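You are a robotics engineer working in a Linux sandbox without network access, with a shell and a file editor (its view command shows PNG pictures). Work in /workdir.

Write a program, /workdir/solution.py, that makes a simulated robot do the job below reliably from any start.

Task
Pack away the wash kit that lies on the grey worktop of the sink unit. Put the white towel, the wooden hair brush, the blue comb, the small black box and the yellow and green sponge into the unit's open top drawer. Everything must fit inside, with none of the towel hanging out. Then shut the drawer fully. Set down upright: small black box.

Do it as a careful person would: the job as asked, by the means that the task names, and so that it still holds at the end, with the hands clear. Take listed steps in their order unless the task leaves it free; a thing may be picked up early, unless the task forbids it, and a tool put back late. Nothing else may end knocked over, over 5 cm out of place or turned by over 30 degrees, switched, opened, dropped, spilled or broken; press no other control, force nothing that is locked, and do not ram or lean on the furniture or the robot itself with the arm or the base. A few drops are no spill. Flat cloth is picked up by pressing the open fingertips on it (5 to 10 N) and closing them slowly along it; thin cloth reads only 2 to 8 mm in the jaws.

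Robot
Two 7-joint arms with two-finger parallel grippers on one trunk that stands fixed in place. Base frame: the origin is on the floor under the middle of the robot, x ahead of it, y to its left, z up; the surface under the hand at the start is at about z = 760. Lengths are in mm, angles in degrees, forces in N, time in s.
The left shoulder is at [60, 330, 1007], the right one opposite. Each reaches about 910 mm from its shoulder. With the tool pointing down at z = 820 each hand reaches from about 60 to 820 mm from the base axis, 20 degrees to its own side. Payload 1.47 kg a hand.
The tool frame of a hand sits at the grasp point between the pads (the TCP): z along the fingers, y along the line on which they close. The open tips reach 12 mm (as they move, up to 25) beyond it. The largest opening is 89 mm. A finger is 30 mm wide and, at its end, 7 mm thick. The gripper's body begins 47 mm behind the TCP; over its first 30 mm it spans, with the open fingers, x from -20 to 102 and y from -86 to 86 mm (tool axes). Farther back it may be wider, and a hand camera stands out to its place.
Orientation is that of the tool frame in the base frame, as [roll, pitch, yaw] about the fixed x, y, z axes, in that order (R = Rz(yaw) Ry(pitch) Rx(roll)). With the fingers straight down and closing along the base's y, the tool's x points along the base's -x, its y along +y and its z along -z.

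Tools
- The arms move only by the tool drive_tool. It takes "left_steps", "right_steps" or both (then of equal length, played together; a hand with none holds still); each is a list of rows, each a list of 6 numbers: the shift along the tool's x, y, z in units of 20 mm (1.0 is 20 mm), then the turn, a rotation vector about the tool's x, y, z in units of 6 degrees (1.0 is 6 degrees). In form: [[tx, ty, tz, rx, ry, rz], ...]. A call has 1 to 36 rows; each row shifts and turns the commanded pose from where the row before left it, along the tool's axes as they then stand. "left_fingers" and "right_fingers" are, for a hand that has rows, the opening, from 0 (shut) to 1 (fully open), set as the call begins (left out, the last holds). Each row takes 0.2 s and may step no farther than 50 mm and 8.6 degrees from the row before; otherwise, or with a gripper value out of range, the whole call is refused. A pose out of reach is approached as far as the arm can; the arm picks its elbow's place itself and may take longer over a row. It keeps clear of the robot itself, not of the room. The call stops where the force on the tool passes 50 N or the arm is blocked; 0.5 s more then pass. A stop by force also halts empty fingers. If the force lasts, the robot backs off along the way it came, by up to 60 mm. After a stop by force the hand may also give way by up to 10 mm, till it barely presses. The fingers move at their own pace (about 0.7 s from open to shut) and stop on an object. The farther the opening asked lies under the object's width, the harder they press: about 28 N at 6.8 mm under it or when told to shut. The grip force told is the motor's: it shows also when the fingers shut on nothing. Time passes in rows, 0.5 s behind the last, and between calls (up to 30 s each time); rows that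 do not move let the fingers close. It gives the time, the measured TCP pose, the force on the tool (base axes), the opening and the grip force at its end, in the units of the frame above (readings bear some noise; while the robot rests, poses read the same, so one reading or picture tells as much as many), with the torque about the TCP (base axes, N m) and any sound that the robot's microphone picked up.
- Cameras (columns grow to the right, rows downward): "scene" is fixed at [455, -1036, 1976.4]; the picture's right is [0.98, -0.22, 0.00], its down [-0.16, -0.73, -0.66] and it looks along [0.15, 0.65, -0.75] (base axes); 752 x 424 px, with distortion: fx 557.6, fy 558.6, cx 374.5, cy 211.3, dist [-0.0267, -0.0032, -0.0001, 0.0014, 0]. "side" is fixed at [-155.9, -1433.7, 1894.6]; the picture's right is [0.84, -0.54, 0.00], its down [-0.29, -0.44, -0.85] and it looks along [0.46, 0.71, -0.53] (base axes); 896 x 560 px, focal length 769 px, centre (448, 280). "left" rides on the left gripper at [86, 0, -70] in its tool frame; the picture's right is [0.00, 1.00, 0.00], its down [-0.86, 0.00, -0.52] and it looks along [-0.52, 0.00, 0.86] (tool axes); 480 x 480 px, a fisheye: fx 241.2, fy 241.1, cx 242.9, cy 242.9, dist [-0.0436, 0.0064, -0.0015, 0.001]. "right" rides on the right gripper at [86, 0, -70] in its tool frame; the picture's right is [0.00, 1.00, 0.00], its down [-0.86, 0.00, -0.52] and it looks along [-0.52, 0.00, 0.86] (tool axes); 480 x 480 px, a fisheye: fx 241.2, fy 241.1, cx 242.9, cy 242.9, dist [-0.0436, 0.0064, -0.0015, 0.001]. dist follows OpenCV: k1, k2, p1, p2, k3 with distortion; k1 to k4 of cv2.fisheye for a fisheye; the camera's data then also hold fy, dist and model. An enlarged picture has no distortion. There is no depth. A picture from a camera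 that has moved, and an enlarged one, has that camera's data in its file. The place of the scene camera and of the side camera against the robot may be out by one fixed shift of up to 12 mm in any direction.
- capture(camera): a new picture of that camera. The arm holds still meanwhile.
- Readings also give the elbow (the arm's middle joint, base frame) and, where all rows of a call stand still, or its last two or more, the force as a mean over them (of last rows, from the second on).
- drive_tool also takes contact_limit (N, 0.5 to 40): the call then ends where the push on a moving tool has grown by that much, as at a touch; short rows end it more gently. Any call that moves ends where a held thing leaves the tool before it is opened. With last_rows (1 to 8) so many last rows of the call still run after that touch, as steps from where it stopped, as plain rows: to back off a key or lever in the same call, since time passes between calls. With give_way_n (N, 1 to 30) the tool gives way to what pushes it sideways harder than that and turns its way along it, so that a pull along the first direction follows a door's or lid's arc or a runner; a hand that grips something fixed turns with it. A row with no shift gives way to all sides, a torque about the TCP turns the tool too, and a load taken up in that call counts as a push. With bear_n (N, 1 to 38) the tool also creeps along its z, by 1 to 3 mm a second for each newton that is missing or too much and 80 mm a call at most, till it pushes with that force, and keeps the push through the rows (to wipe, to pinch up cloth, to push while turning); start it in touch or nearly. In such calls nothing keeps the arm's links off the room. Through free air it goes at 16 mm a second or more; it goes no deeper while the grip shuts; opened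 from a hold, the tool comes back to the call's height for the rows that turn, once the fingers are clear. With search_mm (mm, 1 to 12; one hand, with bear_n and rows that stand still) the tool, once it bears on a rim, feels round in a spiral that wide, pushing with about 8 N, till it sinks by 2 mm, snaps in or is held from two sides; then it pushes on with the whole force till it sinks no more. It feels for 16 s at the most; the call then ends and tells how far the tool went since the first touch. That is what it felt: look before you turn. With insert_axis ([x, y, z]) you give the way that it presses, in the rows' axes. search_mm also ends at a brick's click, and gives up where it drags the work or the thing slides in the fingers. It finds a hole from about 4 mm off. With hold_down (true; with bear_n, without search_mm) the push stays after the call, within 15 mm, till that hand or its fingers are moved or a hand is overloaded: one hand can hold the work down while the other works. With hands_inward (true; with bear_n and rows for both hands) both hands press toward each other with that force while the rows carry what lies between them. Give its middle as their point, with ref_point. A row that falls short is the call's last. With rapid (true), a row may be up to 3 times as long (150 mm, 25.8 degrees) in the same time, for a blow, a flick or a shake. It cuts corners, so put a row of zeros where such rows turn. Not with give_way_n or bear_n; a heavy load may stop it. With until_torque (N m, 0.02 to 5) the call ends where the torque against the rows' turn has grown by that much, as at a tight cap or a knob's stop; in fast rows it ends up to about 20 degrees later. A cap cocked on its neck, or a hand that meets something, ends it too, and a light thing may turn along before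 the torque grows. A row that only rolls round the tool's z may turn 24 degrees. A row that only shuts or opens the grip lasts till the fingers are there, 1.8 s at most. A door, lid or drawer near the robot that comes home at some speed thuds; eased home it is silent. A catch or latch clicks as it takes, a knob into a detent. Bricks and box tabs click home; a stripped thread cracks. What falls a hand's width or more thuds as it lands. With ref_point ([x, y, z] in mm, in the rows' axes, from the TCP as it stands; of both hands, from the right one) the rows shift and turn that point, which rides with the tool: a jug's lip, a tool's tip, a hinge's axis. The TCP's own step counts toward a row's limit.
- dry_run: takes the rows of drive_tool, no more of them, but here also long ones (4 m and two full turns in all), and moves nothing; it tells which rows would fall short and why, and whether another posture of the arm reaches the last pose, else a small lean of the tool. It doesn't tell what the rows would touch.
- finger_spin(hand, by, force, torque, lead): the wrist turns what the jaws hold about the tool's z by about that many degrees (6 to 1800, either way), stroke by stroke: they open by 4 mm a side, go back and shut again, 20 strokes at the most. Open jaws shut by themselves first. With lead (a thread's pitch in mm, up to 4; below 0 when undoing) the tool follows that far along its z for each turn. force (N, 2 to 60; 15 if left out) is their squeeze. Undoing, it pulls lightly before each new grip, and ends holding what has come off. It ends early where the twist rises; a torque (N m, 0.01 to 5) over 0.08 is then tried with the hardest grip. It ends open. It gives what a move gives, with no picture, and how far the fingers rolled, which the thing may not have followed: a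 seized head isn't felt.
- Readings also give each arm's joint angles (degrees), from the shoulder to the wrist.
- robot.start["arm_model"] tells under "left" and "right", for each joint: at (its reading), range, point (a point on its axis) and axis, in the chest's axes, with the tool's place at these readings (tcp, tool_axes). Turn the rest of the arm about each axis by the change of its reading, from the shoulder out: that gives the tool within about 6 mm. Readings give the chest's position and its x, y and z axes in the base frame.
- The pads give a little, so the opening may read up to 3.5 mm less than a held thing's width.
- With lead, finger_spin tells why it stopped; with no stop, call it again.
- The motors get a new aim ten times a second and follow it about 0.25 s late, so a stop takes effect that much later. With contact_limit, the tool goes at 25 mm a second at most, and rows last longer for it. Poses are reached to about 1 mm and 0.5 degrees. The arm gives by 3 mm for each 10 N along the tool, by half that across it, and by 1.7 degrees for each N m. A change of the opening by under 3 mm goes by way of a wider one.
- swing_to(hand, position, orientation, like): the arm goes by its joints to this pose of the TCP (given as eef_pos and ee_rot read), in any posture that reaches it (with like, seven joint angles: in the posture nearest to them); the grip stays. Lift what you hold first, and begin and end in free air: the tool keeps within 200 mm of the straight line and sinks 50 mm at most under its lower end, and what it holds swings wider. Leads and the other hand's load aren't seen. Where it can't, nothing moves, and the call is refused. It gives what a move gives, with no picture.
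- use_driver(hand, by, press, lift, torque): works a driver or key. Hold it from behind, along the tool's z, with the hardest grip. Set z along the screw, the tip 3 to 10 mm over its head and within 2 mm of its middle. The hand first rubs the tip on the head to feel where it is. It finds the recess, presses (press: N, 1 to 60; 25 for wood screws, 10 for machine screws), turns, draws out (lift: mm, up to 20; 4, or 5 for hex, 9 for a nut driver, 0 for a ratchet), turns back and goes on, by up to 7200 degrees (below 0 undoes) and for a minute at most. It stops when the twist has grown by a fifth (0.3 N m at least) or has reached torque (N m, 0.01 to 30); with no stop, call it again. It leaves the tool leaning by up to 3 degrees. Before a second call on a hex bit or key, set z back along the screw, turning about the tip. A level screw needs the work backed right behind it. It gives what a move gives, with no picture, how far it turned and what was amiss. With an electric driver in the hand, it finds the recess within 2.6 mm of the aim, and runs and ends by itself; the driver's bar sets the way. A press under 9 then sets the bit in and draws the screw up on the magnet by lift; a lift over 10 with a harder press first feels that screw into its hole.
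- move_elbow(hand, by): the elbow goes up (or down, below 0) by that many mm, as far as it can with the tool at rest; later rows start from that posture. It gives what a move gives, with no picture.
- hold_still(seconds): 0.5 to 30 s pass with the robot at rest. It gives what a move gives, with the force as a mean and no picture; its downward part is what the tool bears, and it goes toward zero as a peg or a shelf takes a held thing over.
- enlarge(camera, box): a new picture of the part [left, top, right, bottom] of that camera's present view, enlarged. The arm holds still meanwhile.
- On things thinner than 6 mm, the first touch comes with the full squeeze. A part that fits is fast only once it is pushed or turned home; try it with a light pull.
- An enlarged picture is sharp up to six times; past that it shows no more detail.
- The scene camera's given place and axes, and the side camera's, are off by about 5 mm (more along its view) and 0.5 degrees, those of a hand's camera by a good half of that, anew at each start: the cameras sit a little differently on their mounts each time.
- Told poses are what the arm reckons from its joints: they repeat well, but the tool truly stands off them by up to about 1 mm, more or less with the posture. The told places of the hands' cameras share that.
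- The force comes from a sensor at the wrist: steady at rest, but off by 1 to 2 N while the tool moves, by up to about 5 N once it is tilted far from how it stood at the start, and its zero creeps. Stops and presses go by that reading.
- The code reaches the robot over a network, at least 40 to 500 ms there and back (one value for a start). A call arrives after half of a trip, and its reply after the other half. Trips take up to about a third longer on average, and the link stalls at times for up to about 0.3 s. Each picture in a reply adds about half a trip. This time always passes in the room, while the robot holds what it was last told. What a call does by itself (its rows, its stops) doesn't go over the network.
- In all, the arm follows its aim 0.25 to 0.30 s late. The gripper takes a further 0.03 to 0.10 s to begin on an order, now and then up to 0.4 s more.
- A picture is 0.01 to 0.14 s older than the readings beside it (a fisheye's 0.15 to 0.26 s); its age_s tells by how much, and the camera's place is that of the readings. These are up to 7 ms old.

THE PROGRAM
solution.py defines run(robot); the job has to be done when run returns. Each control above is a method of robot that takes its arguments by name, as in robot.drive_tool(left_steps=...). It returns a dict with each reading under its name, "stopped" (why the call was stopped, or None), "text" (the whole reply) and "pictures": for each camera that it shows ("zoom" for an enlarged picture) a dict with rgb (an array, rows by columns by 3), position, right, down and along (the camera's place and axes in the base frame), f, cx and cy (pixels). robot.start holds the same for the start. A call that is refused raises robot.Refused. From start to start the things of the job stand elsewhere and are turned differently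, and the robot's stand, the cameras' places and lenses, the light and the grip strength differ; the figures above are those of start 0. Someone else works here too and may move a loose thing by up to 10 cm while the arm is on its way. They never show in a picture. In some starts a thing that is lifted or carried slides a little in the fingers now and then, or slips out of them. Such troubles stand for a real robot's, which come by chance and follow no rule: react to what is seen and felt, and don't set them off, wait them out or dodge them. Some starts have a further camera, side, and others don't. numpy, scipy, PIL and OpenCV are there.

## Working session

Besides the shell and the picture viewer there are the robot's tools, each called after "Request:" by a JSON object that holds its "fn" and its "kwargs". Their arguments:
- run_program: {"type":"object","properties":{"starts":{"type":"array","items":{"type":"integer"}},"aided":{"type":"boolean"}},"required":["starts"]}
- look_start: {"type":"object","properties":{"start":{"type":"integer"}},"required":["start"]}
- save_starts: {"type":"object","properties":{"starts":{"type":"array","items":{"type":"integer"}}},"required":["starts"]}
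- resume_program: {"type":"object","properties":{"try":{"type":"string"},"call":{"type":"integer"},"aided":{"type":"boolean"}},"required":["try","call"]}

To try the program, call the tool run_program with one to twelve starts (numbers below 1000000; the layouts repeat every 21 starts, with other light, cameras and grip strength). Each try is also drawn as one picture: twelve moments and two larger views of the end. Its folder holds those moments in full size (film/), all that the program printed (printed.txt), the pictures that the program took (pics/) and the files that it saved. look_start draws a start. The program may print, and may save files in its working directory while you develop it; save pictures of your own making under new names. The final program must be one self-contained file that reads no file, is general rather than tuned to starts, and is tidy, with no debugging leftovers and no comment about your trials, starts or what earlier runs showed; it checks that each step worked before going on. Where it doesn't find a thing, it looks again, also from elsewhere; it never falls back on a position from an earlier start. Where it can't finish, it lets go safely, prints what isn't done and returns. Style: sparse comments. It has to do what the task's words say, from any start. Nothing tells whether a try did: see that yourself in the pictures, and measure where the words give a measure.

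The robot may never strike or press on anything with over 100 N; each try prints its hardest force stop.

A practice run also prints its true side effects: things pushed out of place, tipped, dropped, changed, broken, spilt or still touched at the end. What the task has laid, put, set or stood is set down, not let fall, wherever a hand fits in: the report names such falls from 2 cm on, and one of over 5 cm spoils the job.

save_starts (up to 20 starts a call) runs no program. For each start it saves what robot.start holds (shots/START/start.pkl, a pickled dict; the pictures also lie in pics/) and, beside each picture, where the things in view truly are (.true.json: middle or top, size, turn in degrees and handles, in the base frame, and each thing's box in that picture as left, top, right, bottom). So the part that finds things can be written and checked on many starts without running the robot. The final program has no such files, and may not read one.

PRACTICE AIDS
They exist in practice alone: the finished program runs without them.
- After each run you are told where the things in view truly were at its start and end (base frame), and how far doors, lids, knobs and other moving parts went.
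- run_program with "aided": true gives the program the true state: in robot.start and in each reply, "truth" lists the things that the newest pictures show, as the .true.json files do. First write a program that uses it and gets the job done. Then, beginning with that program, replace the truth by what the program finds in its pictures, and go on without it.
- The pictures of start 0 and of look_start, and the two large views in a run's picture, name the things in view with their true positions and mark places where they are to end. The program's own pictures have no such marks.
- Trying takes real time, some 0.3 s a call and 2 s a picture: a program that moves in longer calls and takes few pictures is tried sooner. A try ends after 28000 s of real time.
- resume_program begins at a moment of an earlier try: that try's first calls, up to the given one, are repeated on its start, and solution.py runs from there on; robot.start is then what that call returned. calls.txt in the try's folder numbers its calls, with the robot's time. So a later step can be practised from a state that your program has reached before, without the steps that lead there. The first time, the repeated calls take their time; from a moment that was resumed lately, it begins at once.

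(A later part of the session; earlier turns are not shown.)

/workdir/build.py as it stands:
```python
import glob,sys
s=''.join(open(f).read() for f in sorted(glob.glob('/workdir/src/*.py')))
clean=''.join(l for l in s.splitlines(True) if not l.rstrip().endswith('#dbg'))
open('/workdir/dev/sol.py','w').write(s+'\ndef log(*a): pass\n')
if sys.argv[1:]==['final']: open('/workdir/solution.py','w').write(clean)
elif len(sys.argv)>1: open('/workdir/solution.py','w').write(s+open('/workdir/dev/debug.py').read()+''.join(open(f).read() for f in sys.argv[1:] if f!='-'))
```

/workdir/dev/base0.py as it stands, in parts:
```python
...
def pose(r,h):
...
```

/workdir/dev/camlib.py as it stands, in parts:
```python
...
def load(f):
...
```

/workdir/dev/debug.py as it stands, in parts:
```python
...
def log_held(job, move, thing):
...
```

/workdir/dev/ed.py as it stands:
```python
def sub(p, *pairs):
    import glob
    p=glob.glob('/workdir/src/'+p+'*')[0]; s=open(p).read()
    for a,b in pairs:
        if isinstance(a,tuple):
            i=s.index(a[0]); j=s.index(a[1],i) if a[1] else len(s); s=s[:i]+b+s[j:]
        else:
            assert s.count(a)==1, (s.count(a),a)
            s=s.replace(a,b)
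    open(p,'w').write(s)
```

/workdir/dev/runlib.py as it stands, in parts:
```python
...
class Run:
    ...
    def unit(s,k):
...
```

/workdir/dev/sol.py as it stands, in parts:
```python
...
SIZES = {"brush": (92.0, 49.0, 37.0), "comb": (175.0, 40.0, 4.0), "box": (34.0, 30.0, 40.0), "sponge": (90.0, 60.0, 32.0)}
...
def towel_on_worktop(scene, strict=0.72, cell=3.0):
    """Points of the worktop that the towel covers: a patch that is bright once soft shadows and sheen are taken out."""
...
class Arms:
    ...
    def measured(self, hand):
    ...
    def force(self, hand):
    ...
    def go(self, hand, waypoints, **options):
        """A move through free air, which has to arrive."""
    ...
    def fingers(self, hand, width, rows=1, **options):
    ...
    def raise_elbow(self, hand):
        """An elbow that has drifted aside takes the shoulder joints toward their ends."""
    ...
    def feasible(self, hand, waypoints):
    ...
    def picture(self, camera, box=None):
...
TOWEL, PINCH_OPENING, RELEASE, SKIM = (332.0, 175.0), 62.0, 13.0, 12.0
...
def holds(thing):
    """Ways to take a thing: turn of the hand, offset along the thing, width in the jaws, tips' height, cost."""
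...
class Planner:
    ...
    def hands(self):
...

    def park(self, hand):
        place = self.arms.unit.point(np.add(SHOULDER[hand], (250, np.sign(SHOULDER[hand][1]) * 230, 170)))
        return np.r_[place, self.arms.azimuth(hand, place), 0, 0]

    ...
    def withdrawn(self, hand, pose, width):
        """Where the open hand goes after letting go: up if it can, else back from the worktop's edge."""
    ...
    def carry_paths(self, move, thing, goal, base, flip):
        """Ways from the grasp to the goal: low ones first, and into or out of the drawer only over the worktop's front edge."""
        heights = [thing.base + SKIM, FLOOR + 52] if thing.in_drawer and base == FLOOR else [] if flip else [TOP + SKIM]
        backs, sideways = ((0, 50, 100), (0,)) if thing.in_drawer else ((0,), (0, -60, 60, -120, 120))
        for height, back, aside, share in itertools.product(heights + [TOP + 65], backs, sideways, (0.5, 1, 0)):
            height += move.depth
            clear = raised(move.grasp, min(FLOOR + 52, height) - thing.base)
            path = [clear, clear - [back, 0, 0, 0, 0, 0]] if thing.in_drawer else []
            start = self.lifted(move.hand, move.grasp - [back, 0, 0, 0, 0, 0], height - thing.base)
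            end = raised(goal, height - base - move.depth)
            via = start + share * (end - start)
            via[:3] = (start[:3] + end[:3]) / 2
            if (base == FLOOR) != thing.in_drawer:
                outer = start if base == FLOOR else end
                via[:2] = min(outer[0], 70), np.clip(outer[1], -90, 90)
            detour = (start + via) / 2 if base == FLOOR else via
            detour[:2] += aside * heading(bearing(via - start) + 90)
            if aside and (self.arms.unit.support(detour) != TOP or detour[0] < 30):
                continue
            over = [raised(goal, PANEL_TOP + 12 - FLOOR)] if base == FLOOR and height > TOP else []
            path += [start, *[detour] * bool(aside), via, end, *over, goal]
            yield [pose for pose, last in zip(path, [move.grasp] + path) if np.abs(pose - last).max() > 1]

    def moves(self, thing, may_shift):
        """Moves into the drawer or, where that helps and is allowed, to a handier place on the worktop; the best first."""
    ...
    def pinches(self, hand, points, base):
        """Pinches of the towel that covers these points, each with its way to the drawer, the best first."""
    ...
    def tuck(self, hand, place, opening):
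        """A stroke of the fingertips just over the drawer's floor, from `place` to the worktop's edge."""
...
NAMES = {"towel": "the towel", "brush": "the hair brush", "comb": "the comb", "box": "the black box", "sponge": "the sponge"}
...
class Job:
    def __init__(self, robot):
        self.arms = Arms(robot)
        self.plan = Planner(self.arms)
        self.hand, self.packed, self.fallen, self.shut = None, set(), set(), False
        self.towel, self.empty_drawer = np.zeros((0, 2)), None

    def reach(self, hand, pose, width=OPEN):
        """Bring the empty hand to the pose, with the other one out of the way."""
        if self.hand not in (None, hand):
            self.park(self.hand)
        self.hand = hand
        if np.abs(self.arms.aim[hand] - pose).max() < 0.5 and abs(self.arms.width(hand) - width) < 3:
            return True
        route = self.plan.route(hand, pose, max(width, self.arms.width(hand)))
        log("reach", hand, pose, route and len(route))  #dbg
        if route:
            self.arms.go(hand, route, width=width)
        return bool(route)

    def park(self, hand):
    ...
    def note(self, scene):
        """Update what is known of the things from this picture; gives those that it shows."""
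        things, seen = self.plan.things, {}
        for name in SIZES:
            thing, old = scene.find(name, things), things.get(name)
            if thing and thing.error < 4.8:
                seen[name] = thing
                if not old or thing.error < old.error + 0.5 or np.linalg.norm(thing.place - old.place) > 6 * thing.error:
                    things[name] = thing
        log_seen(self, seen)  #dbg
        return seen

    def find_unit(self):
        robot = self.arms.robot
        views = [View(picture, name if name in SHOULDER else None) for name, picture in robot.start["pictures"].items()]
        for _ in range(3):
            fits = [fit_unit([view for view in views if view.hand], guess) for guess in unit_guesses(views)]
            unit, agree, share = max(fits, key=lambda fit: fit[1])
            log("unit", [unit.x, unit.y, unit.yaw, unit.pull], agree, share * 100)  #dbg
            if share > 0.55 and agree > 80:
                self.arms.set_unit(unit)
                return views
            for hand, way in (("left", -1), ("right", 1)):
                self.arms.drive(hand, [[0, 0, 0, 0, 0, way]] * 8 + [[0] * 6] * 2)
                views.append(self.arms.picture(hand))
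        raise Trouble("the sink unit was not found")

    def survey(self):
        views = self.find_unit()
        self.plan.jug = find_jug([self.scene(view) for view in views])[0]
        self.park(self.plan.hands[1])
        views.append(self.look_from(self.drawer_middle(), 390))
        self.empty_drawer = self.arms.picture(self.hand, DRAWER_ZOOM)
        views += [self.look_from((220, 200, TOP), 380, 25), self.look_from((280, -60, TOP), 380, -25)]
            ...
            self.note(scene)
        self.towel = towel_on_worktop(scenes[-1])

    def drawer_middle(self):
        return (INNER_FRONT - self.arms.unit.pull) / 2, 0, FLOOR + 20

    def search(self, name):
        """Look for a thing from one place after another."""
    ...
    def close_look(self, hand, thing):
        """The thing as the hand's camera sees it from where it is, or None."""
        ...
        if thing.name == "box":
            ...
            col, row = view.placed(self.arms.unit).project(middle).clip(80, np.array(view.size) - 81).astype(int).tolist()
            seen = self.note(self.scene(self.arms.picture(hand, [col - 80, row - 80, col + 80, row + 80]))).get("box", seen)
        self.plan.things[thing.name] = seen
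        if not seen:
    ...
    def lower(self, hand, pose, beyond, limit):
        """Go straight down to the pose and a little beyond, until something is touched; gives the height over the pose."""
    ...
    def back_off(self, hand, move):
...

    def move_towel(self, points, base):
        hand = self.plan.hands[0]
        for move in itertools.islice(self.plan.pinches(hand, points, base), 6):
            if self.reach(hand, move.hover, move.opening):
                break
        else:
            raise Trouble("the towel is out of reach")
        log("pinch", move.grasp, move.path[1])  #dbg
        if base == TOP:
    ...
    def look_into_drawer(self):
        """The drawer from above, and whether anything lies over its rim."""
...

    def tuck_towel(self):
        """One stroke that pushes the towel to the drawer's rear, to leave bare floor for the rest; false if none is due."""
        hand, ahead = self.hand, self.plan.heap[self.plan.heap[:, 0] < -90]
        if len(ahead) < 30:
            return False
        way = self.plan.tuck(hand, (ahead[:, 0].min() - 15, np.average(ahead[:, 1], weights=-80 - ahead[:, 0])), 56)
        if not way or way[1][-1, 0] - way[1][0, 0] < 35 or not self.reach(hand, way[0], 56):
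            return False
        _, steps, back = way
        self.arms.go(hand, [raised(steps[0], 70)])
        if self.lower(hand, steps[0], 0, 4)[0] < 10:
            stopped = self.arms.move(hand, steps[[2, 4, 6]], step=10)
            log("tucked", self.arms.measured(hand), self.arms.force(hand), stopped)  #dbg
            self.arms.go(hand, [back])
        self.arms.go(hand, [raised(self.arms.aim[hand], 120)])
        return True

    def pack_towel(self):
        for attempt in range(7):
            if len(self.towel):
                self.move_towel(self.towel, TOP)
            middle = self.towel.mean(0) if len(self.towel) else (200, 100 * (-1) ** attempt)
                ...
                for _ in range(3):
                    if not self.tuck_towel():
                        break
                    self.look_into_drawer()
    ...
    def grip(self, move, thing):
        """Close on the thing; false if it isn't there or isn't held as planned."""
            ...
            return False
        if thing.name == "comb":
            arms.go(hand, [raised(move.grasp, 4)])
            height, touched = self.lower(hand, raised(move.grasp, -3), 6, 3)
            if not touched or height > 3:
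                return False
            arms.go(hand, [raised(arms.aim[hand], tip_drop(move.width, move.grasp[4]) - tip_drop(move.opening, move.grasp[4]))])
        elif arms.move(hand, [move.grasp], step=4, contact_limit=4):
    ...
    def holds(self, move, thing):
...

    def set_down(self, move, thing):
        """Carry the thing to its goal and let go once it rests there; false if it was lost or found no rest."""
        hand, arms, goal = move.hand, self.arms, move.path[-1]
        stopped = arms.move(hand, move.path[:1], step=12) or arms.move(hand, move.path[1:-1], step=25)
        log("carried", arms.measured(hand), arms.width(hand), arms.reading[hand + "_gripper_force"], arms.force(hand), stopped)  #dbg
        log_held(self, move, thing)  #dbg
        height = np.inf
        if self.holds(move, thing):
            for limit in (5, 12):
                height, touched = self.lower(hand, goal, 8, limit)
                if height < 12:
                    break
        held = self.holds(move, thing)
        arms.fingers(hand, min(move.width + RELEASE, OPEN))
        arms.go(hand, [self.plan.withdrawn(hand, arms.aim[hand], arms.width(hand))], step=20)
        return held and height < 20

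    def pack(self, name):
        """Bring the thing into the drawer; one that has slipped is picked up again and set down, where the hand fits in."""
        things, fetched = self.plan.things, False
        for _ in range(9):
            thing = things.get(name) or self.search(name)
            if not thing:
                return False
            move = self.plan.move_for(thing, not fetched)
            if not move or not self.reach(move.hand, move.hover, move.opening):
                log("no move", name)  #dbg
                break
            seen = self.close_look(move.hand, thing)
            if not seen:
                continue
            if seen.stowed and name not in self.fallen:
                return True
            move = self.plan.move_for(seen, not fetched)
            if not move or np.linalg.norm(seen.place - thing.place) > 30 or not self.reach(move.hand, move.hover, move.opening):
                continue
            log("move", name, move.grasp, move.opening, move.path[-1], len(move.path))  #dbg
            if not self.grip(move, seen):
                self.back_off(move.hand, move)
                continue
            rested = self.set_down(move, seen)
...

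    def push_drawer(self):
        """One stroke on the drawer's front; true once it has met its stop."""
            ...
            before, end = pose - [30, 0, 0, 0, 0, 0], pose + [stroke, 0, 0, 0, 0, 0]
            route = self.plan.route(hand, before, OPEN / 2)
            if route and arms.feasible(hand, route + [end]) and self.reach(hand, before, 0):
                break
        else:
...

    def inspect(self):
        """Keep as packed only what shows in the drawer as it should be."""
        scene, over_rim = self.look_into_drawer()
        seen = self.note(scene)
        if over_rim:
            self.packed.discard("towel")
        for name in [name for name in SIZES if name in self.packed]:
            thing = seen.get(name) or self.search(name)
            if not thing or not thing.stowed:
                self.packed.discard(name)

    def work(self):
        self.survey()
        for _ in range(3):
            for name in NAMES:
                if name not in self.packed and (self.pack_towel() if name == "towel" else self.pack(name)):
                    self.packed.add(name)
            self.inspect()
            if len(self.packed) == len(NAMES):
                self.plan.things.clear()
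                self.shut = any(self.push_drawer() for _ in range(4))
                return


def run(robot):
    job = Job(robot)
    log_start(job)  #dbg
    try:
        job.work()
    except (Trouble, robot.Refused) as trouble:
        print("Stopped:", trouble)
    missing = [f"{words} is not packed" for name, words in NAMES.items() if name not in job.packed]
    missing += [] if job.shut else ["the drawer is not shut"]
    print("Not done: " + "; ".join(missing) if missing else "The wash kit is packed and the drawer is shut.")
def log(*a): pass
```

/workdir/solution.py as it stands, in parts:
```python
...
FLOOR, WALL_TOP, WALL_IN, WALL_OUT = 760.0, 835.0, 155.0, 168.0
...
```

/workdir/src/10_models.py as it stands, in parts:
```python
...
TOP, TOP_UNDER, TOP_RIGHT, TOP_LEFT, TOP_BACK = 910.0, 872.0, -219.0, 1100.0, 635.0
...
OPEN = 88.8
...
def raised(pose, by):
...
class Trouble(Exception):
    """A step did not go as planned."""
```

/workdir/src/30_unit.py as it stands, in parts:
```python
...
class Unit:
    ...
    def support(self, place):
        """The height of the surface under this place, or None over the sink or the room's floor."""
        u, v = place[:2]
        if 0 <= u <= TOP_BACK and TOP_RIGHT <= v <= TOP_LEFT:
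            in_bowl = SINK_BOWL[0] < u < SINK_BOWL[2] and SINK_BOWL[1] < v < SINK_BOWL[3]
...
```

```bash
cd /workdir/dev && python3 - <<'E'
from ed import sub
sub('60',("[] if flip else [TOP + SKIM]","[] if flip else [TOP + SKIM, TOP + 42]"))
sub('70',
(("    def reach(self","    def park(self"),'''    def use(self, hand):
        if self.hand not in (None, hand):
            self.park(self.hand)
        self.hand = hand
        self.arms.raise_elbow(hand)

    def reach(self, hand, pose, width=OPEN, then=()):
        """Bring the empty hand to the pose, provided that the arm can go on from there through `then`."""
        self.use(hand)
        there = np.abs(self.arms.aim[hand] - pose).max() < 0.5 and abs(self.arms.width(hand) - width) < 3
        route = [pose] if there else self.plan.route(hand, pose, max(width, self.arms.width(hand)))
        log("reach", hand, pose, route and len(route), self.arms.reading[hand + "_joint angles"])  #dbg
        if not route or len(then) and not self.arms.feasible(hand, [*route, *then]):
            log("not feasible", hand, pose, bool(route))  #dbg
            return False
        if not there:
            self.arms.go(hand, route, width=width)
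        return True

'''),
(("            if thing and thing.error < 4.8:","        log_seen"),'''            shift = np.linalg.norm(thing.place - old.place) if thing and old else 0
            if thing and thing.error < (4.8 if shift < 160 else 3):
                seen[name] = thing
                if not old or thing.error < old.error + 0.5 or shift > 6 * thing.error:
                    things[name] = thing
'''),
("""        self.towel = towel_on_worktop(scenes[-1])
""","""        self.towel = towel_on_worktop(scenes[-1])
        for name in SIZES:
            if name not in self.plan.things:
                self.search(name)
"""),
("""            seen = self.note(self.scene(self.arms.picture(hand, [col - 80, row - 80, col + 80, row + 80]))).get("box", seen)
""","""            zoom = self.note(self.scene(self.arms.picture(hand, [col - 80, row - 80, col + 80, row + 80]))).get("box")
            seen = next((fit for fit in (zoom, seen) if fit and fit.error < 3.5), None)
"""),
(("    def move_towel(self","        log(\"pinch\""),'''    def move_towel(self, points, base):
        hand = self.plan.hands[0]
        for move in itertools.islice(self.plan.pinches(hand, points, base), 8):
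            if self.reach(hand, move.hover, move.opening, [move.grasp, *move.path]):
                break
        else:
            raise Trouble("the towel is out of reach")
'''),
(("    def tuck_towel(self","    def pack_towel"),'''    def tuck_towel(self):
        """Push the towel to the drawer's rear, stroke by stroke, to leave bare floor for the rest."""
        hand, count = self.hand, np.inf
        for _ in range(3):
            ahead = self.plan.heap[self.plan.heap[:, 0] < -90]
            if not 30 < len(ahead) < 0.7 * count:
                return
            count = len(ahead)
            way = self.plan.tuck(hand, (ahead[:, 0].min() - 15, np.average(ahead[:, 1], weights=-80 - ahead[:, 0])), 56)
            if not way or not self.reach(hand, way[0], 56, [*way[1][::2], way[2]]):
                return
            _, steps, back = way
            self.arms.go(hand, [raised(steps[0], 70)])
            if self.lower(hand, steps[0], 0, 4)[0] < 10:
                stopped = self.arms.move(hand, steps[[2, 4, 6]], step=10)
                log("tucked", self.arms.measured(hand), self.arms.force(hand), stopped)  #dbg
                self.arms.go(hand, [back])
            self.arms.go(hand, [raised(self.arms.aim[hand], 120)])
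            self.look_into_drawer()

'''),
("""                for _ in range(3):
                    if not self.tuck_towel():
                        break
                    self.look_into_drawer()
""","""                self.tuck_towel()
"""),
("""        if thing.name == "comb":
            arms.go(hand, [raised(move.grasp, 4)])
            height, touched = self.lower(hand, raised(move.grasp, -3), 6, 3)
            if not touched or height > 3:
                return False
""","""        if thing.name == "comb" and not move.depth:
            height, touched = self.lower(hand, raised(move.grasp, -3), 6 + thing.base - arms.unit.support(thing.place), 3)
            if not touched or height > (20 if thing.in_drawer else 4):
                return False
"""),
(("    def set_down(self","    def push_drawer"),'''    def set_down(self, move, thing):
        """Carry the thing to its goal and let go once it rests there; false if it was lost or found no rest."""
        hand, arms, goal = move.hand, self.arms, move.path[-1]
        self.load = move
        stopped = arms.move(hand, move.path[:1], step=12) or arms.move(hand, move.path[1:-1], step=25)
        log("carried", arms.measured(hand), arms.width(hand), arms.reading[hand + "_gripper_force"], arms.force(hand), stopped)  #dbg
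        log_held(self, move, thing)  #dbg
        height = np.inf
        for limit in (5, 12):
            if self.holds(move, thing) and height > 12:
                if np.abs(arms.aim[hand] - goal)[:2].max() > 15:
                    raise Trouble(f"{NAMES[thing.name]} did not get to its place")
                height = self.lower(hand, goal, 8, limit)[0]
        rested = self.holds(move, thing) and height < 20
        self.release()
        return rested

    def release(self):
        hand, arms, width = self.load.hand, self.arms, min(self.load.width + RELEASE, OPEN)
        self.load = None
        arms.fingers(hand, width)
        arms.go(hand, [self.plan.withdrawn(hand, arms.aim[hand], width)], step=20)

    def let_go(self):
        """After trouble: put down whatever is held, back where it was taken, and lift the hand."""
        arms, move = self.arms, self.load
        try:
            if move:
                way = [move.grasp, *move.path]
                passed = np.argmin([np.linalg.norm(pose[:3] - arms.aim[move.hand][:3]) for pose in way])
                arms.move(move.hand, way[max(passed, 1):0:-1], step=20)
                self.lower(move.hand, move.grasp, 8, 5)
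                self.release()
            elif self.hand and arms.aim[self.hand][2] < TOP + 60:
                arms.go(self.hand, [self.plan.withdrawn(self.hand, arms.aim[self.hand], arms.width(self.hand))], step=20)
        except (Trouble, arms.robot.Refused) as trouble:
            print("Could not draw back:", trouble)

    def get_ready(self, thing, may_shift):
        """Hover over the thing for the best move that the arm can carry through."""
        for move in itertools.islice(self.plan.moves(thing, may_shift), 8):
            if self.reach(move.hand, move.hover, move.opening, [move.grasp, *move.path]):
                return move
        log("no move", thing.name)  #dbg
        return None

    def pack(self, name):
        """Bring the thing into the drawer; one that has slipped is picked up again and set down, where the hand fits in."""
        things, shifts = self.plan.things, 0
        for _ in range(10):
            thing = things.get(name) or self.search(name)
            move = thing and self.get_ready(thing, shifts < 2)
            if not move:
                break
            seen = self.close_look(move.hand, thing)
            if seen and seen.stowed and name not in self.fallen:
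                return True
            if not seen or np.linalg.norm(seen.place - thing.place) > 30:
                continue
            move = self.get_ready(seen, shifts < 2)
            if not move:
                break
            log("move", name, move.grasp, move.opening, move.path[0][2] - move.grasp[2], move.path[-1], len(move.path))  #dbg
            if not self.grip(move, seen):
                self.back_off(move.hand, move)
                continue
            self.fallen.add(name)
            if self.set_down(move, seen):
                self.fallen.discard(name)
                shifts += not move.goal.in_drawer
            seen = self.close_look(move.hand, move.goal)
            if seen and seen.stowed and name not in self.fallen:
                return True
        return name in things and things[name].stowed

'''),
(("    def inspect(self","def run(robot)"),'''    def inspect(self):
        """Take off the list whatever no longer lies in the drawer as it should."""
        scene, over_rim = self.look_into_drawer()
        seen = self.note(scene)
        if over_rim:
            self.packed.discard("towel")
        for name in [name for name in SIZES if name in self.packed]:
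            thing = seen.get(name) or self.search(name)
            if thing and not thing.stowed:
                self.packed.discard(name)

    def attempt(self, step, *arguments):
        try:
            return step(*arguments)
        except (Trouble, self.arms.robot.Refused) as trouble:
            print("Trouble:", trouble)
            self.let_go()
            return False

    def work(self):
        self.survey()
        for _ in range(3):
            for name in NAMES:
                if name not in self.packed and (self.attempt(self.pack_towel) if name == "towel" else self.attempt(self.pack, name)):
                    self.packed.add(name)
            self.inspect()
            if len(self.packed) == len(NAMES):
                self.plan.things.clear()
                self.shut = any(self.attempt(self.push_drawer) for _ in range(4))
                return


'''),
("""    try:
        job.work()
    except (Trouble, robot.Refused) as trouble:
        print("Stopped:", trouble)
""","""    job.attempt(job.work)
"""),
("self.hand, self.packed, self.fallen, self.shut = None, set(), set(), False","self.hand, self.load = None, None\n        self.packed, self.fallen, self.shut = set(), set(), False"),
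("""            route = self.plan.route(hand, before, OPEN / 2)
            if route and arms.feasible(hand, route + [end]) and self.reach(hand, before, 0):
""","""            if self.reach(hand, before, 0, [end]):
"""))
sub('30',("""        u, v = place[:2]
        if 0 <= u""","""        u, v = place[:2]
        if 0 <= u"""))
E
cd .. && grep -n "support(" src/*.py | cut -c1-170
```

```text
src/30_unit.py:28:    def support(self, place):
src/40_things.py:219:        return self.unit.support((min(thing.place[0], -1) if base == FLOOR else thing.place[0], thing.place[1])) == base
src/60_plan.py:279:            if aside and (self.arms.unit.support(detour) != TOP or detour[0] < 30):
src/70_job.py:242:            height, touched = self.lower(hand, raised(move.grasp, -3), 6 + thing.base - arms.unit.support(thing.place), 3)
```

```bash
cd /workdir/dev && python3 - <<'E'
from ed import sub
sub('70',("6 + thing.base - arms.unit.support(thing.place), 3)","6 + (thing.base - FLOOR) * thing.in_drawer, 3)"),
("""        things, shifts = self.plan.things, 0
""","""        things, shifts, doubted = self.plan.things, 0, False
"""),
("""            if not move:
                break
            seen = self.close_look(move.hand, thing)
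""","""            if not move:
                if not thing or doubted:
                    break
                doubted = True
                del things[name]
                continue
            seen = self.close_look(move.hand, thing)
"""))
E
cd .. && python3 build.py - && python3 -c "import ast;ast.parse(open('solution.py').read())"
```

```text
(no output)
```

Request:
{"fn": "run_program", "kwargs": {"starts": [0,4,12], "aided": true}}

```text
start 0: the program ran to its end; ended at 447 s after 559 calls; force stops 0; side effects: none; picture: runs/016_start0/film.png
truly, at the start (base frame, mm): white neck towel middle [874.0, -497.0, 913.0], its own corners [[707.0, -394.0, 920.0], [699.0, -569.0, 913.0], [1031.0, -585.0, 920.0], [1039.0, -411.0, 913.0]], 100% lying open; top wash unit drawer inside top [541.0, -380.0, 760.0], turned -90.0 degrees; wooden hair brush middle [802.0, -318.0, 928.0], turned -159.0 degrees; comb middle [786.0, -240.0, 912.0], turned 180.0 degrees; sponge middle [892.0, -163.0, 926.0]; small black box middle [871.0, -57.0, 930.0], turned -128.0 degrees; top wash unit drawer middle [476.0, -380.0, 780.0], slid to 350.0 (shut 0.0, open 475.0)
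truly, at the end (base frame, mm): white neck towel middle [922.0, -397.0, 780.0], its own corners [[834.0, -332.0, 762.0], [848.0, -445.0, 767.0], [920.0, -469.0, 767.0], [895.0, -330.0, 762.0]], 30% lying open; wooden hair brush middle [738.0, -432.0, 778.0], turned 93.0 degrees; comb middle [804.0, -432.0, 761.0], turned -90.0 degrees; sponge middle [816.0, -287.0, 777.0]; small black box middle [735.0, -279.0, 779.0], turned -90.0 degrees; top wash unit drawer middle [826.0, -380.0, 780.0], slid to 0.0 (shut 0.0, open 475.0); second wash unit drawer middle [826.0, -380.0, 636.0], slid to 0.0 (shut 0.0, open 475.0)
truly, parts that move: top wash unit drawer slides from 0 (shut) to 475 (open) mm: 350 at the start, -0 to 350 on the way, 0 at the end; second wash unit drawer slides from 0 (shut) to 475 (open) mm: 0 at the start, 0 to 0 on the way, 0 at the end; third wash unit drawer slides from 0 (shut) to 475 (open) mm: 0 at the start, 0 to 0 on the way, 0 at the end; tap lever turns from 0 (shut) to 40 (open) degrees: -0 at the start, -0 to -0 on the way, -0 at the end; tap spout turns from 0 (shut) to 60 (open) degrees: 0 at the start, 0 to 0 on the way, 0 at the end
The wash kit is packed and the drawer is shut.

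start 4: the program ran to its end; ended at 356 s after 232 calls; force stops 0; side effects: none; picture: runs/016_start4/film.png
truly, at the start (base frame, mm): white neck towel middle [898.0, 196.0, 913.0], its own corners [[708.0, 151.0, 920.0], [826.0, 22.0, 913.0], [1072.0, 246.0, 920.0], [954.0, 374.0, 913.0]], 100% lying open; top wash unit drawer inside top [581.0, 43.0, 760.0], turned -45.0 degrees; wooden hair brush middle [807.0, 402.0, 928.0], turned -72.0 degrees; comb middle [615.0, 144.0, 912.0], turned -35.0 degrees; sponge middle [569.0, 366.0, 926.0]; small black box middle [644.0, 496.0, 930.0], turned -162.0 degrees; top wash unit drawer middle [535.0, -2.0, 780.0], slid to 350.0 (shut 0.0, open 475.0)
truly, at the end (base frame, mm): white neck towel middle [635.0, 90.0, 779.0], its own corners [[517.0, 33.0, 762.0], [625.0, 0.0, 762.0], [680.0, 115.0, 762.0], [613.0, 59.0, 762.0]], 29% lying open; top wash unit drawer inside top [581.0, 43.0, 760.0], turned -45.0 degrees; wooden hair brush middle [470.0, -133.0, 778.0], turned -29.0 degrees; comb middle [560.0, -47.0, 761.0], turned -45.0 degrees; sponge middle [456.0, 59.0, 776.0]; small black box middle [398.0, 9.0, 779.0], turned 134.0 degrees; top wash unit drawer middle [535.0, -2.0, 780.0], slid to 350.0 (shut 0.0, open 475.0)
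truly, parts that move: top wash unit drawer slides from 0 (shut) to 475 (open) mm: 350 at the start, 350 to 350 on the way, 350 at the end; second wash unit drawer slides from 0 (shut) to 475 (open) mm: 0 at the start, 0 to 0 on the way, 0 at the end; third wash unit drawer slides from 0 (shut) to 475 (open) mm: 0 at the start, 0 to 0 on the way, 0 at the end; tap lever turns from 0 (shut) to 40 (open) degrees: -0 at the start, -0 to -0 on the way, -0 at the end; tap spout turns from 0 (shut) to 60 (open) degrees: 0 at the start, 0 to 0 on the way, 0 at the end
Not done: the black box is not packed; the drawer is not shut

start 12: the program ran to its end; ended at 335 s after 197 calls; force stops 0; side effects: none; picture: runs/016_start12/film.png
truly, at the start (base frame, mm): white neck towel middle [874.0, -497.0, 913.0], its own corners [[707.0, -394.0, 920.0], [699.0, -569.0, 913.0], [1031.0, -585.0, 920.0], [1039.0, -411.0, 913.0]], 100% lying open; top wash unit drawer inside top [541.0, -380.0, 760.0], turned -90.0 degrees; wooden hair brush middle [644.0, -456.0, 928.0], turned 85.0 degrees; comb middle [719.0, -235.0, 912.0], turned -15.0 degrees; sponge middle [669.0, -125.0, 926.0]; small black box middle [883.0, -330.0, 930.0], turned 169.0 degrees; top wash unit drawer middle [476.0, -380.0, 780.0], slid to 350.0 (shut 0.0, open 475.0)
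truly, at the end (base frame, mm): white neck towel middle [914.0, -391.0, 774.0], its own corners [[817.0, -280.0, 762.0], [819.0, -455.0, 762.0], [937.0, -483.0, 768.0], [905.0, -324.0, 762.0]], 43% lying open; wooden hair brush middle [738.0, -427.0, 778.0], turned 89.0 degrees; comb middle [814.0, -432.0, 766.0], turned 91.0 degrees; sponge middle [802.0, -285.0, 779.0]; small black box middle [736.0, -281.0, 779.0], turned -90.0 degrees; top wash unit drawer middle [826.0, -380.0, 780.0], slid to -0.0 (shut 0.0, open 475.0); second wash unit drawer middle [826.0, -380.0, 636.0], slid to 0.0 (shut 0.0, open 475.0)
truly, parts that move: top wash unit drawer slides from 0 (shut) to 475 (open) mm: 350 at the start, -0 to 350 on the way, -0 at the end; second wash unit drawer slides from 0 (shut) to 475 (open) mm: 0 at the start, 0 to 0 on the way, 0 at the end; third wash unit drawer slides from 0 (shut) to 475 (open) mm: 0 at the start, 0 to 0 on the way, 0 at the end
The wash kit is packed and the drawer is shut.
```

```bash
cd /workdir/dev; for s in 0 12; do echo "== $s"; ./L 16.$s 150 | grep -v -E "seen#|towel patch" | tail -n +5 | sed 's/stopped in row [0-9]* ([a-z]* hand): //; s/the force on the tool.*/touch/' | awk '!(/not feasible/ && n++>6)'; done
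```

```text
== 0
 24.7 elbow (-12 36 42 48 -21 71 -6.0)
 26.1 elbow (-6.1 34 28 49 -11 70 -9.5) (0.5 -0.2 -0.1 0.2 0.0 -0.1)
 28.7 unit (577 -382 -0.2 351) 577 79 (-3.6 22 -39 2.2 1.7 -2.3)
 28.7 jug (532 263) 63 ((524 255) (532 255))
 34.7 pinch (259 -100 939 -11 25 0.0) (259 -100 1181 -11 50 0.0)
 42.8 lower -0.5 (-0.5 0.3 1.2) 62 touch
 52.5 pinched (257 -100 942 -11 26 -0.4) 68 (0.6 0.1 7.3)
 66.8 towel carried (-72 -1.0 812 -0.1 35 0.0) 64 (-1.0 0.3 2.7) None
 75.1 towel left 0.0
 75.1 elbow (-29 11 20 85 -5.5 43 2.8)
 76.4 elbow (-29 11 20 85 -5.6 43 2.8) (-0.9 -0.3 0.1 0.4 0.4 0.1)
 79.2 heap 20 ((-182 -85) (-14 65)) False
 88.2 lower 0.0 (-0.1 0.3 0.2) 56 
 92.6 tucked (-68 -12 789 0.2 35 0.4) (-0.5 0.7 -0.1) None
 96.0 elbow (-38 -34 25 151 28 43 -32)
 97.2 elbow (-31 -32 19 151 22 42 -28) (0.6 -0.9 -0.8 0.3 0.3 0.3)
 98.8 heap 20 ((-104 -88) (52 59)) False
107.6 lower 0.0 (-0.0 0.4 0.0) 56 
110.7 tucked (-67 -1.3 789 0.4 35 0.2) (-0.5 0.6 -0.2) None
115.7 heap 18 ((-95 -88) (52 59)) False
119.5 elbow (-30 45 54 59 -34 76 -2.6)
122.7 elbow (-4.7 35 4.4 60 2.1 70 -18) (-0.4 -1.0 0.5 -0.3 0.0 0.0)
124.1 move brush (190 50 944 18 15 0.0) 75 12 (-191 -89 794 90 15 0.0) 5
131.4 not confirmed
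140.9 move brush (111 28 941 17 0.0 0.0) 75 12 (-191 -14 791 -90 0.0 0.0) 5
150.4 grip brush (-1.0 -0.6 -0.4 -0.4 0.2 0.2) 50 27 (-0.3 0.7 0.2)
157.0 carried (-193 -13 908 -90 -0.1 -0.1) 50 28 (-0.2 0.7 -0.8) None
157.0 held brush (0.9 -2.7 -0.3) tilt 1
164.8 lower -0.8 (-0.6 0.8 0.5) 50 touch
175.3 move comb (211 141 938 0.0 20 0.0) 66 12 (31 40 938 0.0 20 0.0) 4
184.3 lower -1.5 (-0.9 0.6 0.6) 66 touch
187.0 grip comb (-1.0 -0.8 0.3 0.3 0.0 -0.2) 40 28 (-0.5 0.9 -0.4)
191.4 carried (31 40 950 0.2 20 -0.2) 40 28 (-0.4 0.9 -0.5) None
191.4 held comb (0.7 -0.5 0.1) tilt 0
194.1 lower 0.1 (-0.6 0.6 0.4) 40 touch
201.9 move comb (-24 39 920 -0.1 0.0 0.0) 66 26 (-123 -105 784 90 0.0 0.0) 5
210.8 grip comb (-0.6 0.4 -0.2 -0.0 0.2 0.2) 40 28 (-0.8 0.7 0.0)
216.8 carried (-125 -104 902 90 -0.0 -0.1) 40 28 (-0.6 0.7 -0.1) None
216.8 held comb (1.9 0.5 5.6) tilt 5
224.4 lower -0.5 (-0.6 0.7 0.5) 40 touch
237.6 move box (287 315 942 52 55 0.0) 60 12 (65 20 942 0.0 55 0.0) 4
246.7 grip box (-1.8 0.4 1.9 0.3 -0.1 0.0) 34 28 (-0.7 1.0 -0.1)
252.3 carried (63 20 956 -0.4 55 0.5) 34 28 (-0.8 1.2 -0.9) None
252.3 held box (3.6 -0.2 28) tilt 0
253.9 lower 13 (-1.2 1.0 0.3) 34 touch
255.7 lower 13 (-0.8 1.3 0.2) 34 touch
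263.5 elbow (-17 33 23 62 -13 88 2.2)
266.3 elbow (-17 33 23 62 -13 88 2.2) (0.0 -0.2 -0.7 -0.2 -0.7 -0.5)
267.7 move box (97 19 941 1.1 0.0 0.0) 60 12 (-191 100 791 90 0.0 0.0) 5
277.2 grip box (-0.1 -0.7 -1.2 -0.3 -0.7 -0.5) 34 28 (-0.6 0.5 -0.2)
283.6 carried (-191 101 910 90 -0.5 0.9) 34 27 (-0.5 0.4 -0.6) None
283.6 held box (1.9 -0.5 -1.6) tilt 1
291.6 lower -1.6 (-0.5 0.3 0.3) 34 touch
294.9 elbow (-25 -25 33 151 16 52 -94)
298.8 elbow (-13 -22 22 151 9.8 51 -89) (0.6 -1.1 0.3 0.0 0.0 0.0)
307.5 move sponge (306 222 939 -27 55 0.0) 86 12 (68 20 939 0.0 55 0.0) 4
316.7 grip sponge (-0.8 0.2 3.8 -0.9 0.0 0.9) 40 8.9 (-1.5 1.4 2.5)
321.7 carried (67 20 951 -0.6 55 0.9) 40 7.4 (-0.8 1.8 -1.0) None
321.7 held sponge (-1.9 0.6 6.7) tilt None
324.1 lower 3.9 (-0.7 1.1 2.2) 40 touch
327.5 not feasible right (77 18 1036 -0.2 0.0 0.0) False
327.5 not feasible right (83 18 1037 -0.2 -5.0 -0.0) False
327.5 not feasible right (72 18 1037 -0.2 5.0 0.0) False
327.5 not feasible right (66 18 1037 -0.2 10 0.0) False
327.5 not feasible right (97 18 1036 -0.2 0.0 0.0) False
327.5 not feasible right (57 18 1036 -0.2 0.0 0.0) False
354.8 elbow (1.5 53 -28 26 -154 -87 170)
356.8 elbow (1.5 53 -28 26 -154 -87 170) (0.0 -0.1 -0.1 -0.0 0.0 0.0)
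356.8 not feasible right (77 18 1036 -0.4 0.0 0.0) False
356.8 elbow (1.5 53 -28 26 -154 -87 170)
362.0 elbow (1.9 53 -29 27 -154 -87 170) (-0.1 -0.0 -0.2 -0.0 0.0 -0.1)
362.0 elbow (1.9 53 -29 27 -154 -87 170)
366.8 elbow (1.9 53 -29 27 -154 -87 170) (-0.1 -0.0 -0.2 -0.0 0.0 -0.1)
366.8 elbow (1.9 53 -29 27 -154 -87 170)
371.6 elbow (1.9 53 -29 27 -154 -87 170) (-0.1 -0.0 -0.2 -0.0 0.0 -0.1)
371.6 elbow (1.9 53 -29 27 -154 -87 170)
376.5 elbow (1.9 53 -29 27 -154 -87 170) (-0.1 -0.0 -0.2 -0.0 0.0 -0.1)
376.5 elbow (1.9 53 -29 27 -154 -87 170)
381.4 elbow (1.9 53 -29 27 -154 -87 170) (-0.1 -0.0 -0.2 -0.0 0.0 -0.1)
381.4 elbow (1.9 53 -29 27 -154 -87 170)
386.1 elbow (1.9 53 -29 27 -154 -87 170) (-0.1 -0.0 -0.2 -0.0 0.0 -0.1)
387.5 move sponge (74 18 939 -0.4 15 0.0) 86 12 (-113 92 789 90 15 0.0) 5
396.5 grip sponge (0.1 0.0 1.2 -0.6 1.3 0.1) 40 10 (-1.2 0.7 4.2)
402.3 carried (-112 93 902 90 15 -1.1) 40 8.7 (-0.4 0.5 -0.2) None
402.3 held sponge (-0.2 0.3 4.7) tilt None
409.9 lower 2.0 (-0.5 0.4 2.4) 40 touch
418.2 heap 20 ((-149 -91) (52 65)) False
424.4 push right (-335 -140 790 30 75 0.0) 359 (42 -68 -143 123 -164 -56 32)
441.4 pushed (-1.4 -143 788 29 75 0.9) (-3.1 2.9 -0.3) None
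444.7 pushed 2.4 (-2.2 1.1 0.5) : [150.0, -240.0]
chest position: [0.1, -0.0, 1007.0]
chest axes: [[1.0, 0.0, 0.0001], [0.0, 1.0, 0.0], [-0.0001, 0.0, 1.0]]
heard: click
touch
== 12
 25.7 unit (577 -381 -0.1 350) 595 77 (1.2 34 28 -0.4 -0.0 -0.2)
 25.7 jug (396 255) 71 ((388 255) (404 263))
 31.9 pinch (281 -99 939 -11 30 0.0) (281 -99 1160 -11 50 0.0)
 39.8 lower -0.6 (-0.4 -0.0 2.0) 62 touch
 53.6 pinched (282 -99 942 -11 31 0.2) 87 (-0.4 -0.4 8.0)
 67.6 towel carried (-70 0.9 813 0.1 35 0.1) 85 (-0.3 0.2 1.3) None
 74.7 towel left 0.0
 77.7 heap 25 ((-208 -106) (-4.1 62)) False
 86.6 lower 0.0 (-0.2 0.1 -0.1) 56 
 92.1 tucked (-69 -17 790 0.0 35 0.0) (-0.5 -0.0 0.4) None
 95.4 elbow (-67 -46 48 148 50 57 -49)
 96.8 elbow (-35 -33 22 150 25 43 -30) (-0.1 -0.0 0.0 0.0 -0.2 0.2)
 98.3 heap 26 ((-127 -109) (53 77)) False
106.8 lower 0.0 (-0.2 -0.0 0.3) 56 
110.2 tucked (-69 -18 789 0.3 35 0.0) (-0.4 0.2 0.7) None
113.3 elbow (-67 -46 48 148 51 57 -50)
114.6 elbow (-36 -33 23 150 26 43 -31) (1.2 0.2 -0.2 0.2 -0.1 0.2)
116.2 heap 28 ((-115 -109) (53 101)) False
127.7 move brush (71 -43 941 -94 0.0 0.0) 75 12 (-190 -14 791 -90 0.0 0.0) 5
136.7 grip brush (1.9 1.4 -0.8 0.2 -0.2 -0.1) 49 28 (-0.1 0.3 0.1)
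141.8 carried (-189 -14 908 -90 -0.0 -0.5) 49 28 (-0.2 0.1 -0.7) None
141.8 held brush (-2.8 1.1 -1.4) tilt 0
149.4 lower -1.3 (-0.3 0.2 0.3) 49 touch
159.4 move comb (143 145 936 -15 5.0 0.0) 66 12 (31 40 936 -0.0 5.0 0.0) 4
168.4 lower -1.7 (-0.4 -0.0 1.0) 66 touch
170.8 grip comb (-0.1 -1.3 0.9 -0.2 0.0 0.0) 40 28 (-0.1 0.3 2.4)
174.7 carried (31 40 947 -0.2 5.2 0.0) 40 28 (-0.0 0.4 0.0) None
174.7 held comb (0.7 0.5 0.9) tilt 1
177.1 lower 1.2 (-0.1 0.3 1.0) 40 touch
182.2 move comb (-24 39 920 -0.3 0.0 0.0) 66 26 (-112 -104 784 90 0.0 0.0) 5
191.9 grip comb (-0.6 0.0 -0.7 0.1 0.1 0.0) 40 28 (0.1 0.3 0.6)
197.7 carried (-113 -104 902 90 -0.0 0.0) 40 28 (-0.1 0.2 0.1) None
197.7 held comb (1.8 -1.0 0.0) tilt 0
205.2 lower -0.6 (-0.3 0.2 0.5) 40 touch
217.9 move box (298 52 945 -11 35 0.0) 60 12 (68 20 945 0.0 35 0.0) 4
226.3 grip box (-0.2 1.3 1.1 0.0 -0.1 0.0) 34 28 (-0.3 0.1 0.5)
230.6 carried (67 21 958 -0.4 35 0.1) 34 28 (-0.0 0.3 0.3) None
230.6 held box (0.2 0.4 1.4) tilt 0
233.1 lower 1.0 (-0.2 -0.0 1.2) 34 touch
242.9 move box (74 20 941 -0.4 0.0 0.0) 60 12 (-190 100 791 90 0.0 0.0) 5
252.0 grip box (-0.0 -0.5 0.3 0.0 -0.0 0.0) 34 28 (-0.0 0.1 0.6)
258.5 carried (-191 98 908 90 -0.0 0.0) 34 28 (-0.1 0.3 0.0) None
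258.5 held box (1.9 0.2 -0.4) tilt 0
265.9 lower -0.2 (0.3 0.1 0.6) 34 touch
276.8 move sponge (92 256 936 20 0.0 0.0) 86 12 (-112 94 786 90 0.0 0.0) 5
285.4 grip sponge (-0.2 0.9 1.9 0.3 0.2 -0.1) 40 11 (0.3 0.4 3.6)
291.1 carried (-112 95 903 90 -0.2 0.1) 40 9.3 (0.2 0.2 0.3) None
291.1 held sponge (0.2 0.4 4.2) tilt None
298.6 lower 3.4 (0.4 0.6 2.6) 40 touch
307.6 heap 36 ((-223 -151) (53 107)) False
313.2 push right (-335 -140 790 30 75 0.0) 358 (-4.0 -74 -118 151 -20 59 -113)
330.1 pushed (-1.3 -144 788 29 75 1.0) (-2.9 1.3 0.0) None
333.2 pushed 0.0 (-2.2 -0.5 0.7) f: [330.0, -110.0]
chest position: [0.0, 0.0, 1007.2]
chest axes: [[1.0, 0.0, 0.0001], [0.0, 1.0, 0.0], [-0.0001, 0.0, 1.0]]
heard: click
touch
```

```bash
cd /workdir/dev && ./L 16.4 170 | grep -v -E "towel patch" | awk '$1>175' | sed 's/stopped in row [0-9]* ([a-z]* hand): //; s/the force on the tool.*/touch/'; grep elbow ../runs/016_start4/log.txt | head -20
```

```text
177.3 seen#20 brush(-230 -88 281) e3.0 d(-5 5 -5) | comb(59 46 100) e1.8 d(-2 0 -0) | box(328 273 62) e1.3 d(-0 -3 -1)
177.3 move comb (59 46 934 -80 0.0 0.0) 66 12 (28 40 934 0.0 0.0 0.0) 4
188.1 lower -2.4 (-0.7 -0.0 1.0) 66 touch
191.2 grip comb (0.2 0.3 -0.8 0.1 0.1 -0.1) 40 23 (-0.8 -0.1 0.1)
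195.9 carried (28 40 946 -0.2 0.2 0.4) 40 23 (-0.6 0.3 0.2) None
195.9 held comb (1.3 -0.1 -1.2) tilt 1
198.6 lower -0.7 (-0.6 0.1 1.0) 40 touch
201.5 seen#23 comb(30 38 179) e1.7 d(-0 -2 -1) | sponge(184 233 44) e2.9 d(0 -3 1)
201.5 elbow (39 22 -23 80 8.1 80 61)
203.3 elbow (39 22 -23 80 8.1 80 61) (-0.6 0.9 -0.3 0.0 0.0 0.0)
204.8 seen#24 comb(30 37 179) e1.7 d(-0 -2 -1)
204.8 elbow (44 17 -21 88 6.1 77 66)
206.7 elbow (44 17 -21 88 6.1 77 66) (-0.6 0.9 -0.4 0.1 -0.0 0.2)
208.0 move comb (-25 38 920 -1.2 0.0 0.0) 66 26 (-113 2.6 784 -90 0.0 0.0) 5
217.2 grip comb (-1.0 0.4 -0.6 0.2 -0.0 0.2) 40 23 (-0.6 0.1 0.6)
222.7 carried (-113 2.9 902 -90 0.3 -0.2) 40 23 (-0.5 0.1 0.2) None
222.7 held comb (-0.3 -0.1 0.2) tilt 1
230.5 lower -1.3 (-0.2 0.2 0.6) 40 touch
233.6 seen#27 brush(-223 -89 282) e3.0 d(1 4 -4) | comb(-114 -49 271) e2.7 d(-1 3 0)
241.1 seen#28 box(330 275 62) e1.4 d(1 -2 -2)
241.1 seen#29 box(330 274 63) e1.1 d(2 -2 -0)
241.1 elbow (16 35 -35 63 -0.6 88 92)
245.6 elbow (7.8 33 -21 63 -8.6 88 96) (0.3 -2.8 2.2 -0.2 0.1 0.0)
250.4 move box (323 278 945 -27 40 0.0) 60 12 (71 27 945 -60 40 0.0) 4
259.4 grip box (-0.4 0.5 -0.3 0.1 0.1 0.1) 34 23 (-0.6 0.8 0.0)
265.1 carried (71 28 956 -60 40 0.1) 34 23 (0.2 1.1 2.8) None
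265.1 held box (-3.3 -0.4 12) tilt 0
266.7 lower 11 (-0.1 1.2 1.5) 34 touch
269.8 seen#32 box(76 16 30) e1.0 d(-2 -0 -1)
269.8 seen#33 box(75 17 30) e0.5 d(-3 0 -0)
273.6 seen#34 brush(-230 -88 280) e3.1 d(-6 5 -6) | box(76 16 30) e1.0 d(-2 -1 -1)
273.6 seen#35 box(76 16 29) e0.4 d(-2 -1 -1)
277.7 move box (76 16 941 -61 0.0 0.0) 60 12 (-191 100 791 -90 0.0 0.0) 5
286.8 grip box (0.4 -0.2 -0.3 -0.2 -0.4 0.2) 34 23 (-0.4 -0.2 0.4)
292.3 carried (-190 100 908 -90 -0.3 -0.1) 34 23 (-0.3 0.1 0.0) None
292.3 held box (-0.3 -0.9 -0.5) tilt 0
299.9 lower -0.4 (-0.4 -0.3 0.7) 34 touch
303.1 seen#38 brush(-231 -90 281) e4.0 d(-7 3 -5) | comb(-115 -51 89) e3.1 d(-3 0 -2) | box(-191 101 -0.8) e0.9 d(-2 -1 -0)
303.1 seen#39 box(-191 102 0.5) e1.1 d(-2 -0 1)
309.9 seen#40 sponge(186 235 42) e1.4 d(2 -1 -0)
312.3 move sponge (186 235 936 42 0.0 0.0) 86 12 (-113 94 786 -90 0.0 0.0) 5
321.0 grip sponge (1.2 -2.6 2.7 -0.5 0.1 -0.4) 41 10 (-0.9 0.6 4.6)
327.3 carried (-113 94 903 -90 -0.1 0.1) 40 9.4 (-0.6 0.1 0.2) None
327.3 held sponge (-1.3 -1.0 6.0) tilt None
334.8 lower 3.3 (-0.3 0.7 2.1) 41 touch
338.2 seen#43 brush(-231 -91 282) e3.4 d(-7 2 -5) | comb(-114 -51 90) e3.1 d(-2 1 -0) | box(-191 102 179) e1.0 d(-2 0 -0) | sponge(-114 95 89) e1.3 d(-2 -2 -0)
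341.2 heap 15 ((-101 -70) (49 59)) False
341.2 seen#44 brush(-225 -86 282) e3.0 d(-1 8 -4) | comb(-116 -50 90) e1.9 d(-3 1 -1) | box(-190 104 180)! e2.9 d(-1 1 0) | sponge(-115 98 89) e1.7 d(-3 1 0)
344.7 seen#45 brush(-231 -91 281) e4.0 d(-7 3 -6) | comb(-114 -51 90) e3.1 d(-1 1 -0) | box(-191 102 179) e1.0 d(-3 -0 -0) | sponge(-116 95 90) e1.7 d(-3 -2 0)
344.7 seen#46 box(-191 102 0.5) e1.0 d(-2 0 1) | sponge(-117 96 90) e3.3 d(-5 -1 1)
348.5 heap 15 ((-149 -70) (52 62)) False
348.5 seen#47 brush(-224 -84 -78) e3.1 d(0 9 -4) | comb(-114 -49 90) e1.9 d(-2 3 -1) | box(-189 105 180)! e2.9 d(0 3 0) | sponge(-114 99 90) e1.8 d(-1 2 1)
352.1 seen#48 brush(-231 -90 281) e3.9 d(-7 3 -6) | comb(-113 -49 270) e3.4 d(-1 2 -0) | box(-191 102 -1.2) e1.1 d(-2 -0 -1) | sponge(-115 95 90) e1.8 d(-3 -2 1)
352.1 seen#49 box(-191 102 1.2) e1.1 d(-2 0 2) | sponge(-117 96 90) e3.2 d(-4 -1 1)
355.8 heap 15 ((-152 -70) (52 59)) False
355.8 seen#50 brush(-224 -85 282) e3.0 d(0 8 -4) | comb(-114 -49 270) e1.9 d(-1 2 -1) | box(-189 105 -1.0)! e3.0 d(0 3 -0) | sponge(-114 99 90) e1.8 d(-1 2 1)
 12.7 elbow (68 -42 -25 115 -17 104 -135)
 14.0 elbow (46 -37 -14 115 -8.7 101 -147) (0.0 -0.3 -0.3 0.0 0.1 0.0)
 95.0 elbow (67 -12 -27 124 -9.9 36 7.0)
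 96.6 elbow (67 -12 -26 124 -10 36 7.1) (0.7 0.6 0.1 0.0 0.1 0.0)
100.2 elbow (6.0 49 -41 50 64 79 -76)
103.0 elbow (-10 44 -3.5 52 35 69 -69) (0.7 2.3 2.0 -0.1 -0.1 0.4)
201.5 elbow (39 22 -23 80 8.1 80 61)
203.3 elbow (39 22 -23 80 8.1 80 61) (-0.6 0.9 -0.3 0.0 0.0 0.0)
204.8 elbow (44 17 -21 88 6.1 77 66)
206.7 elbow (44 17 -21 88 6.1 77 66) (-0.6 0.9 -0.4 0.1 -0.0 0.2)
241.1 elbow (16 35 -35 63 -0.6 88 92)
245.6 elbow (7.8 33 -21 63 -8.6 88 96) (0.3 -2.8 2.2 -0.2 0.1 0.0)
```

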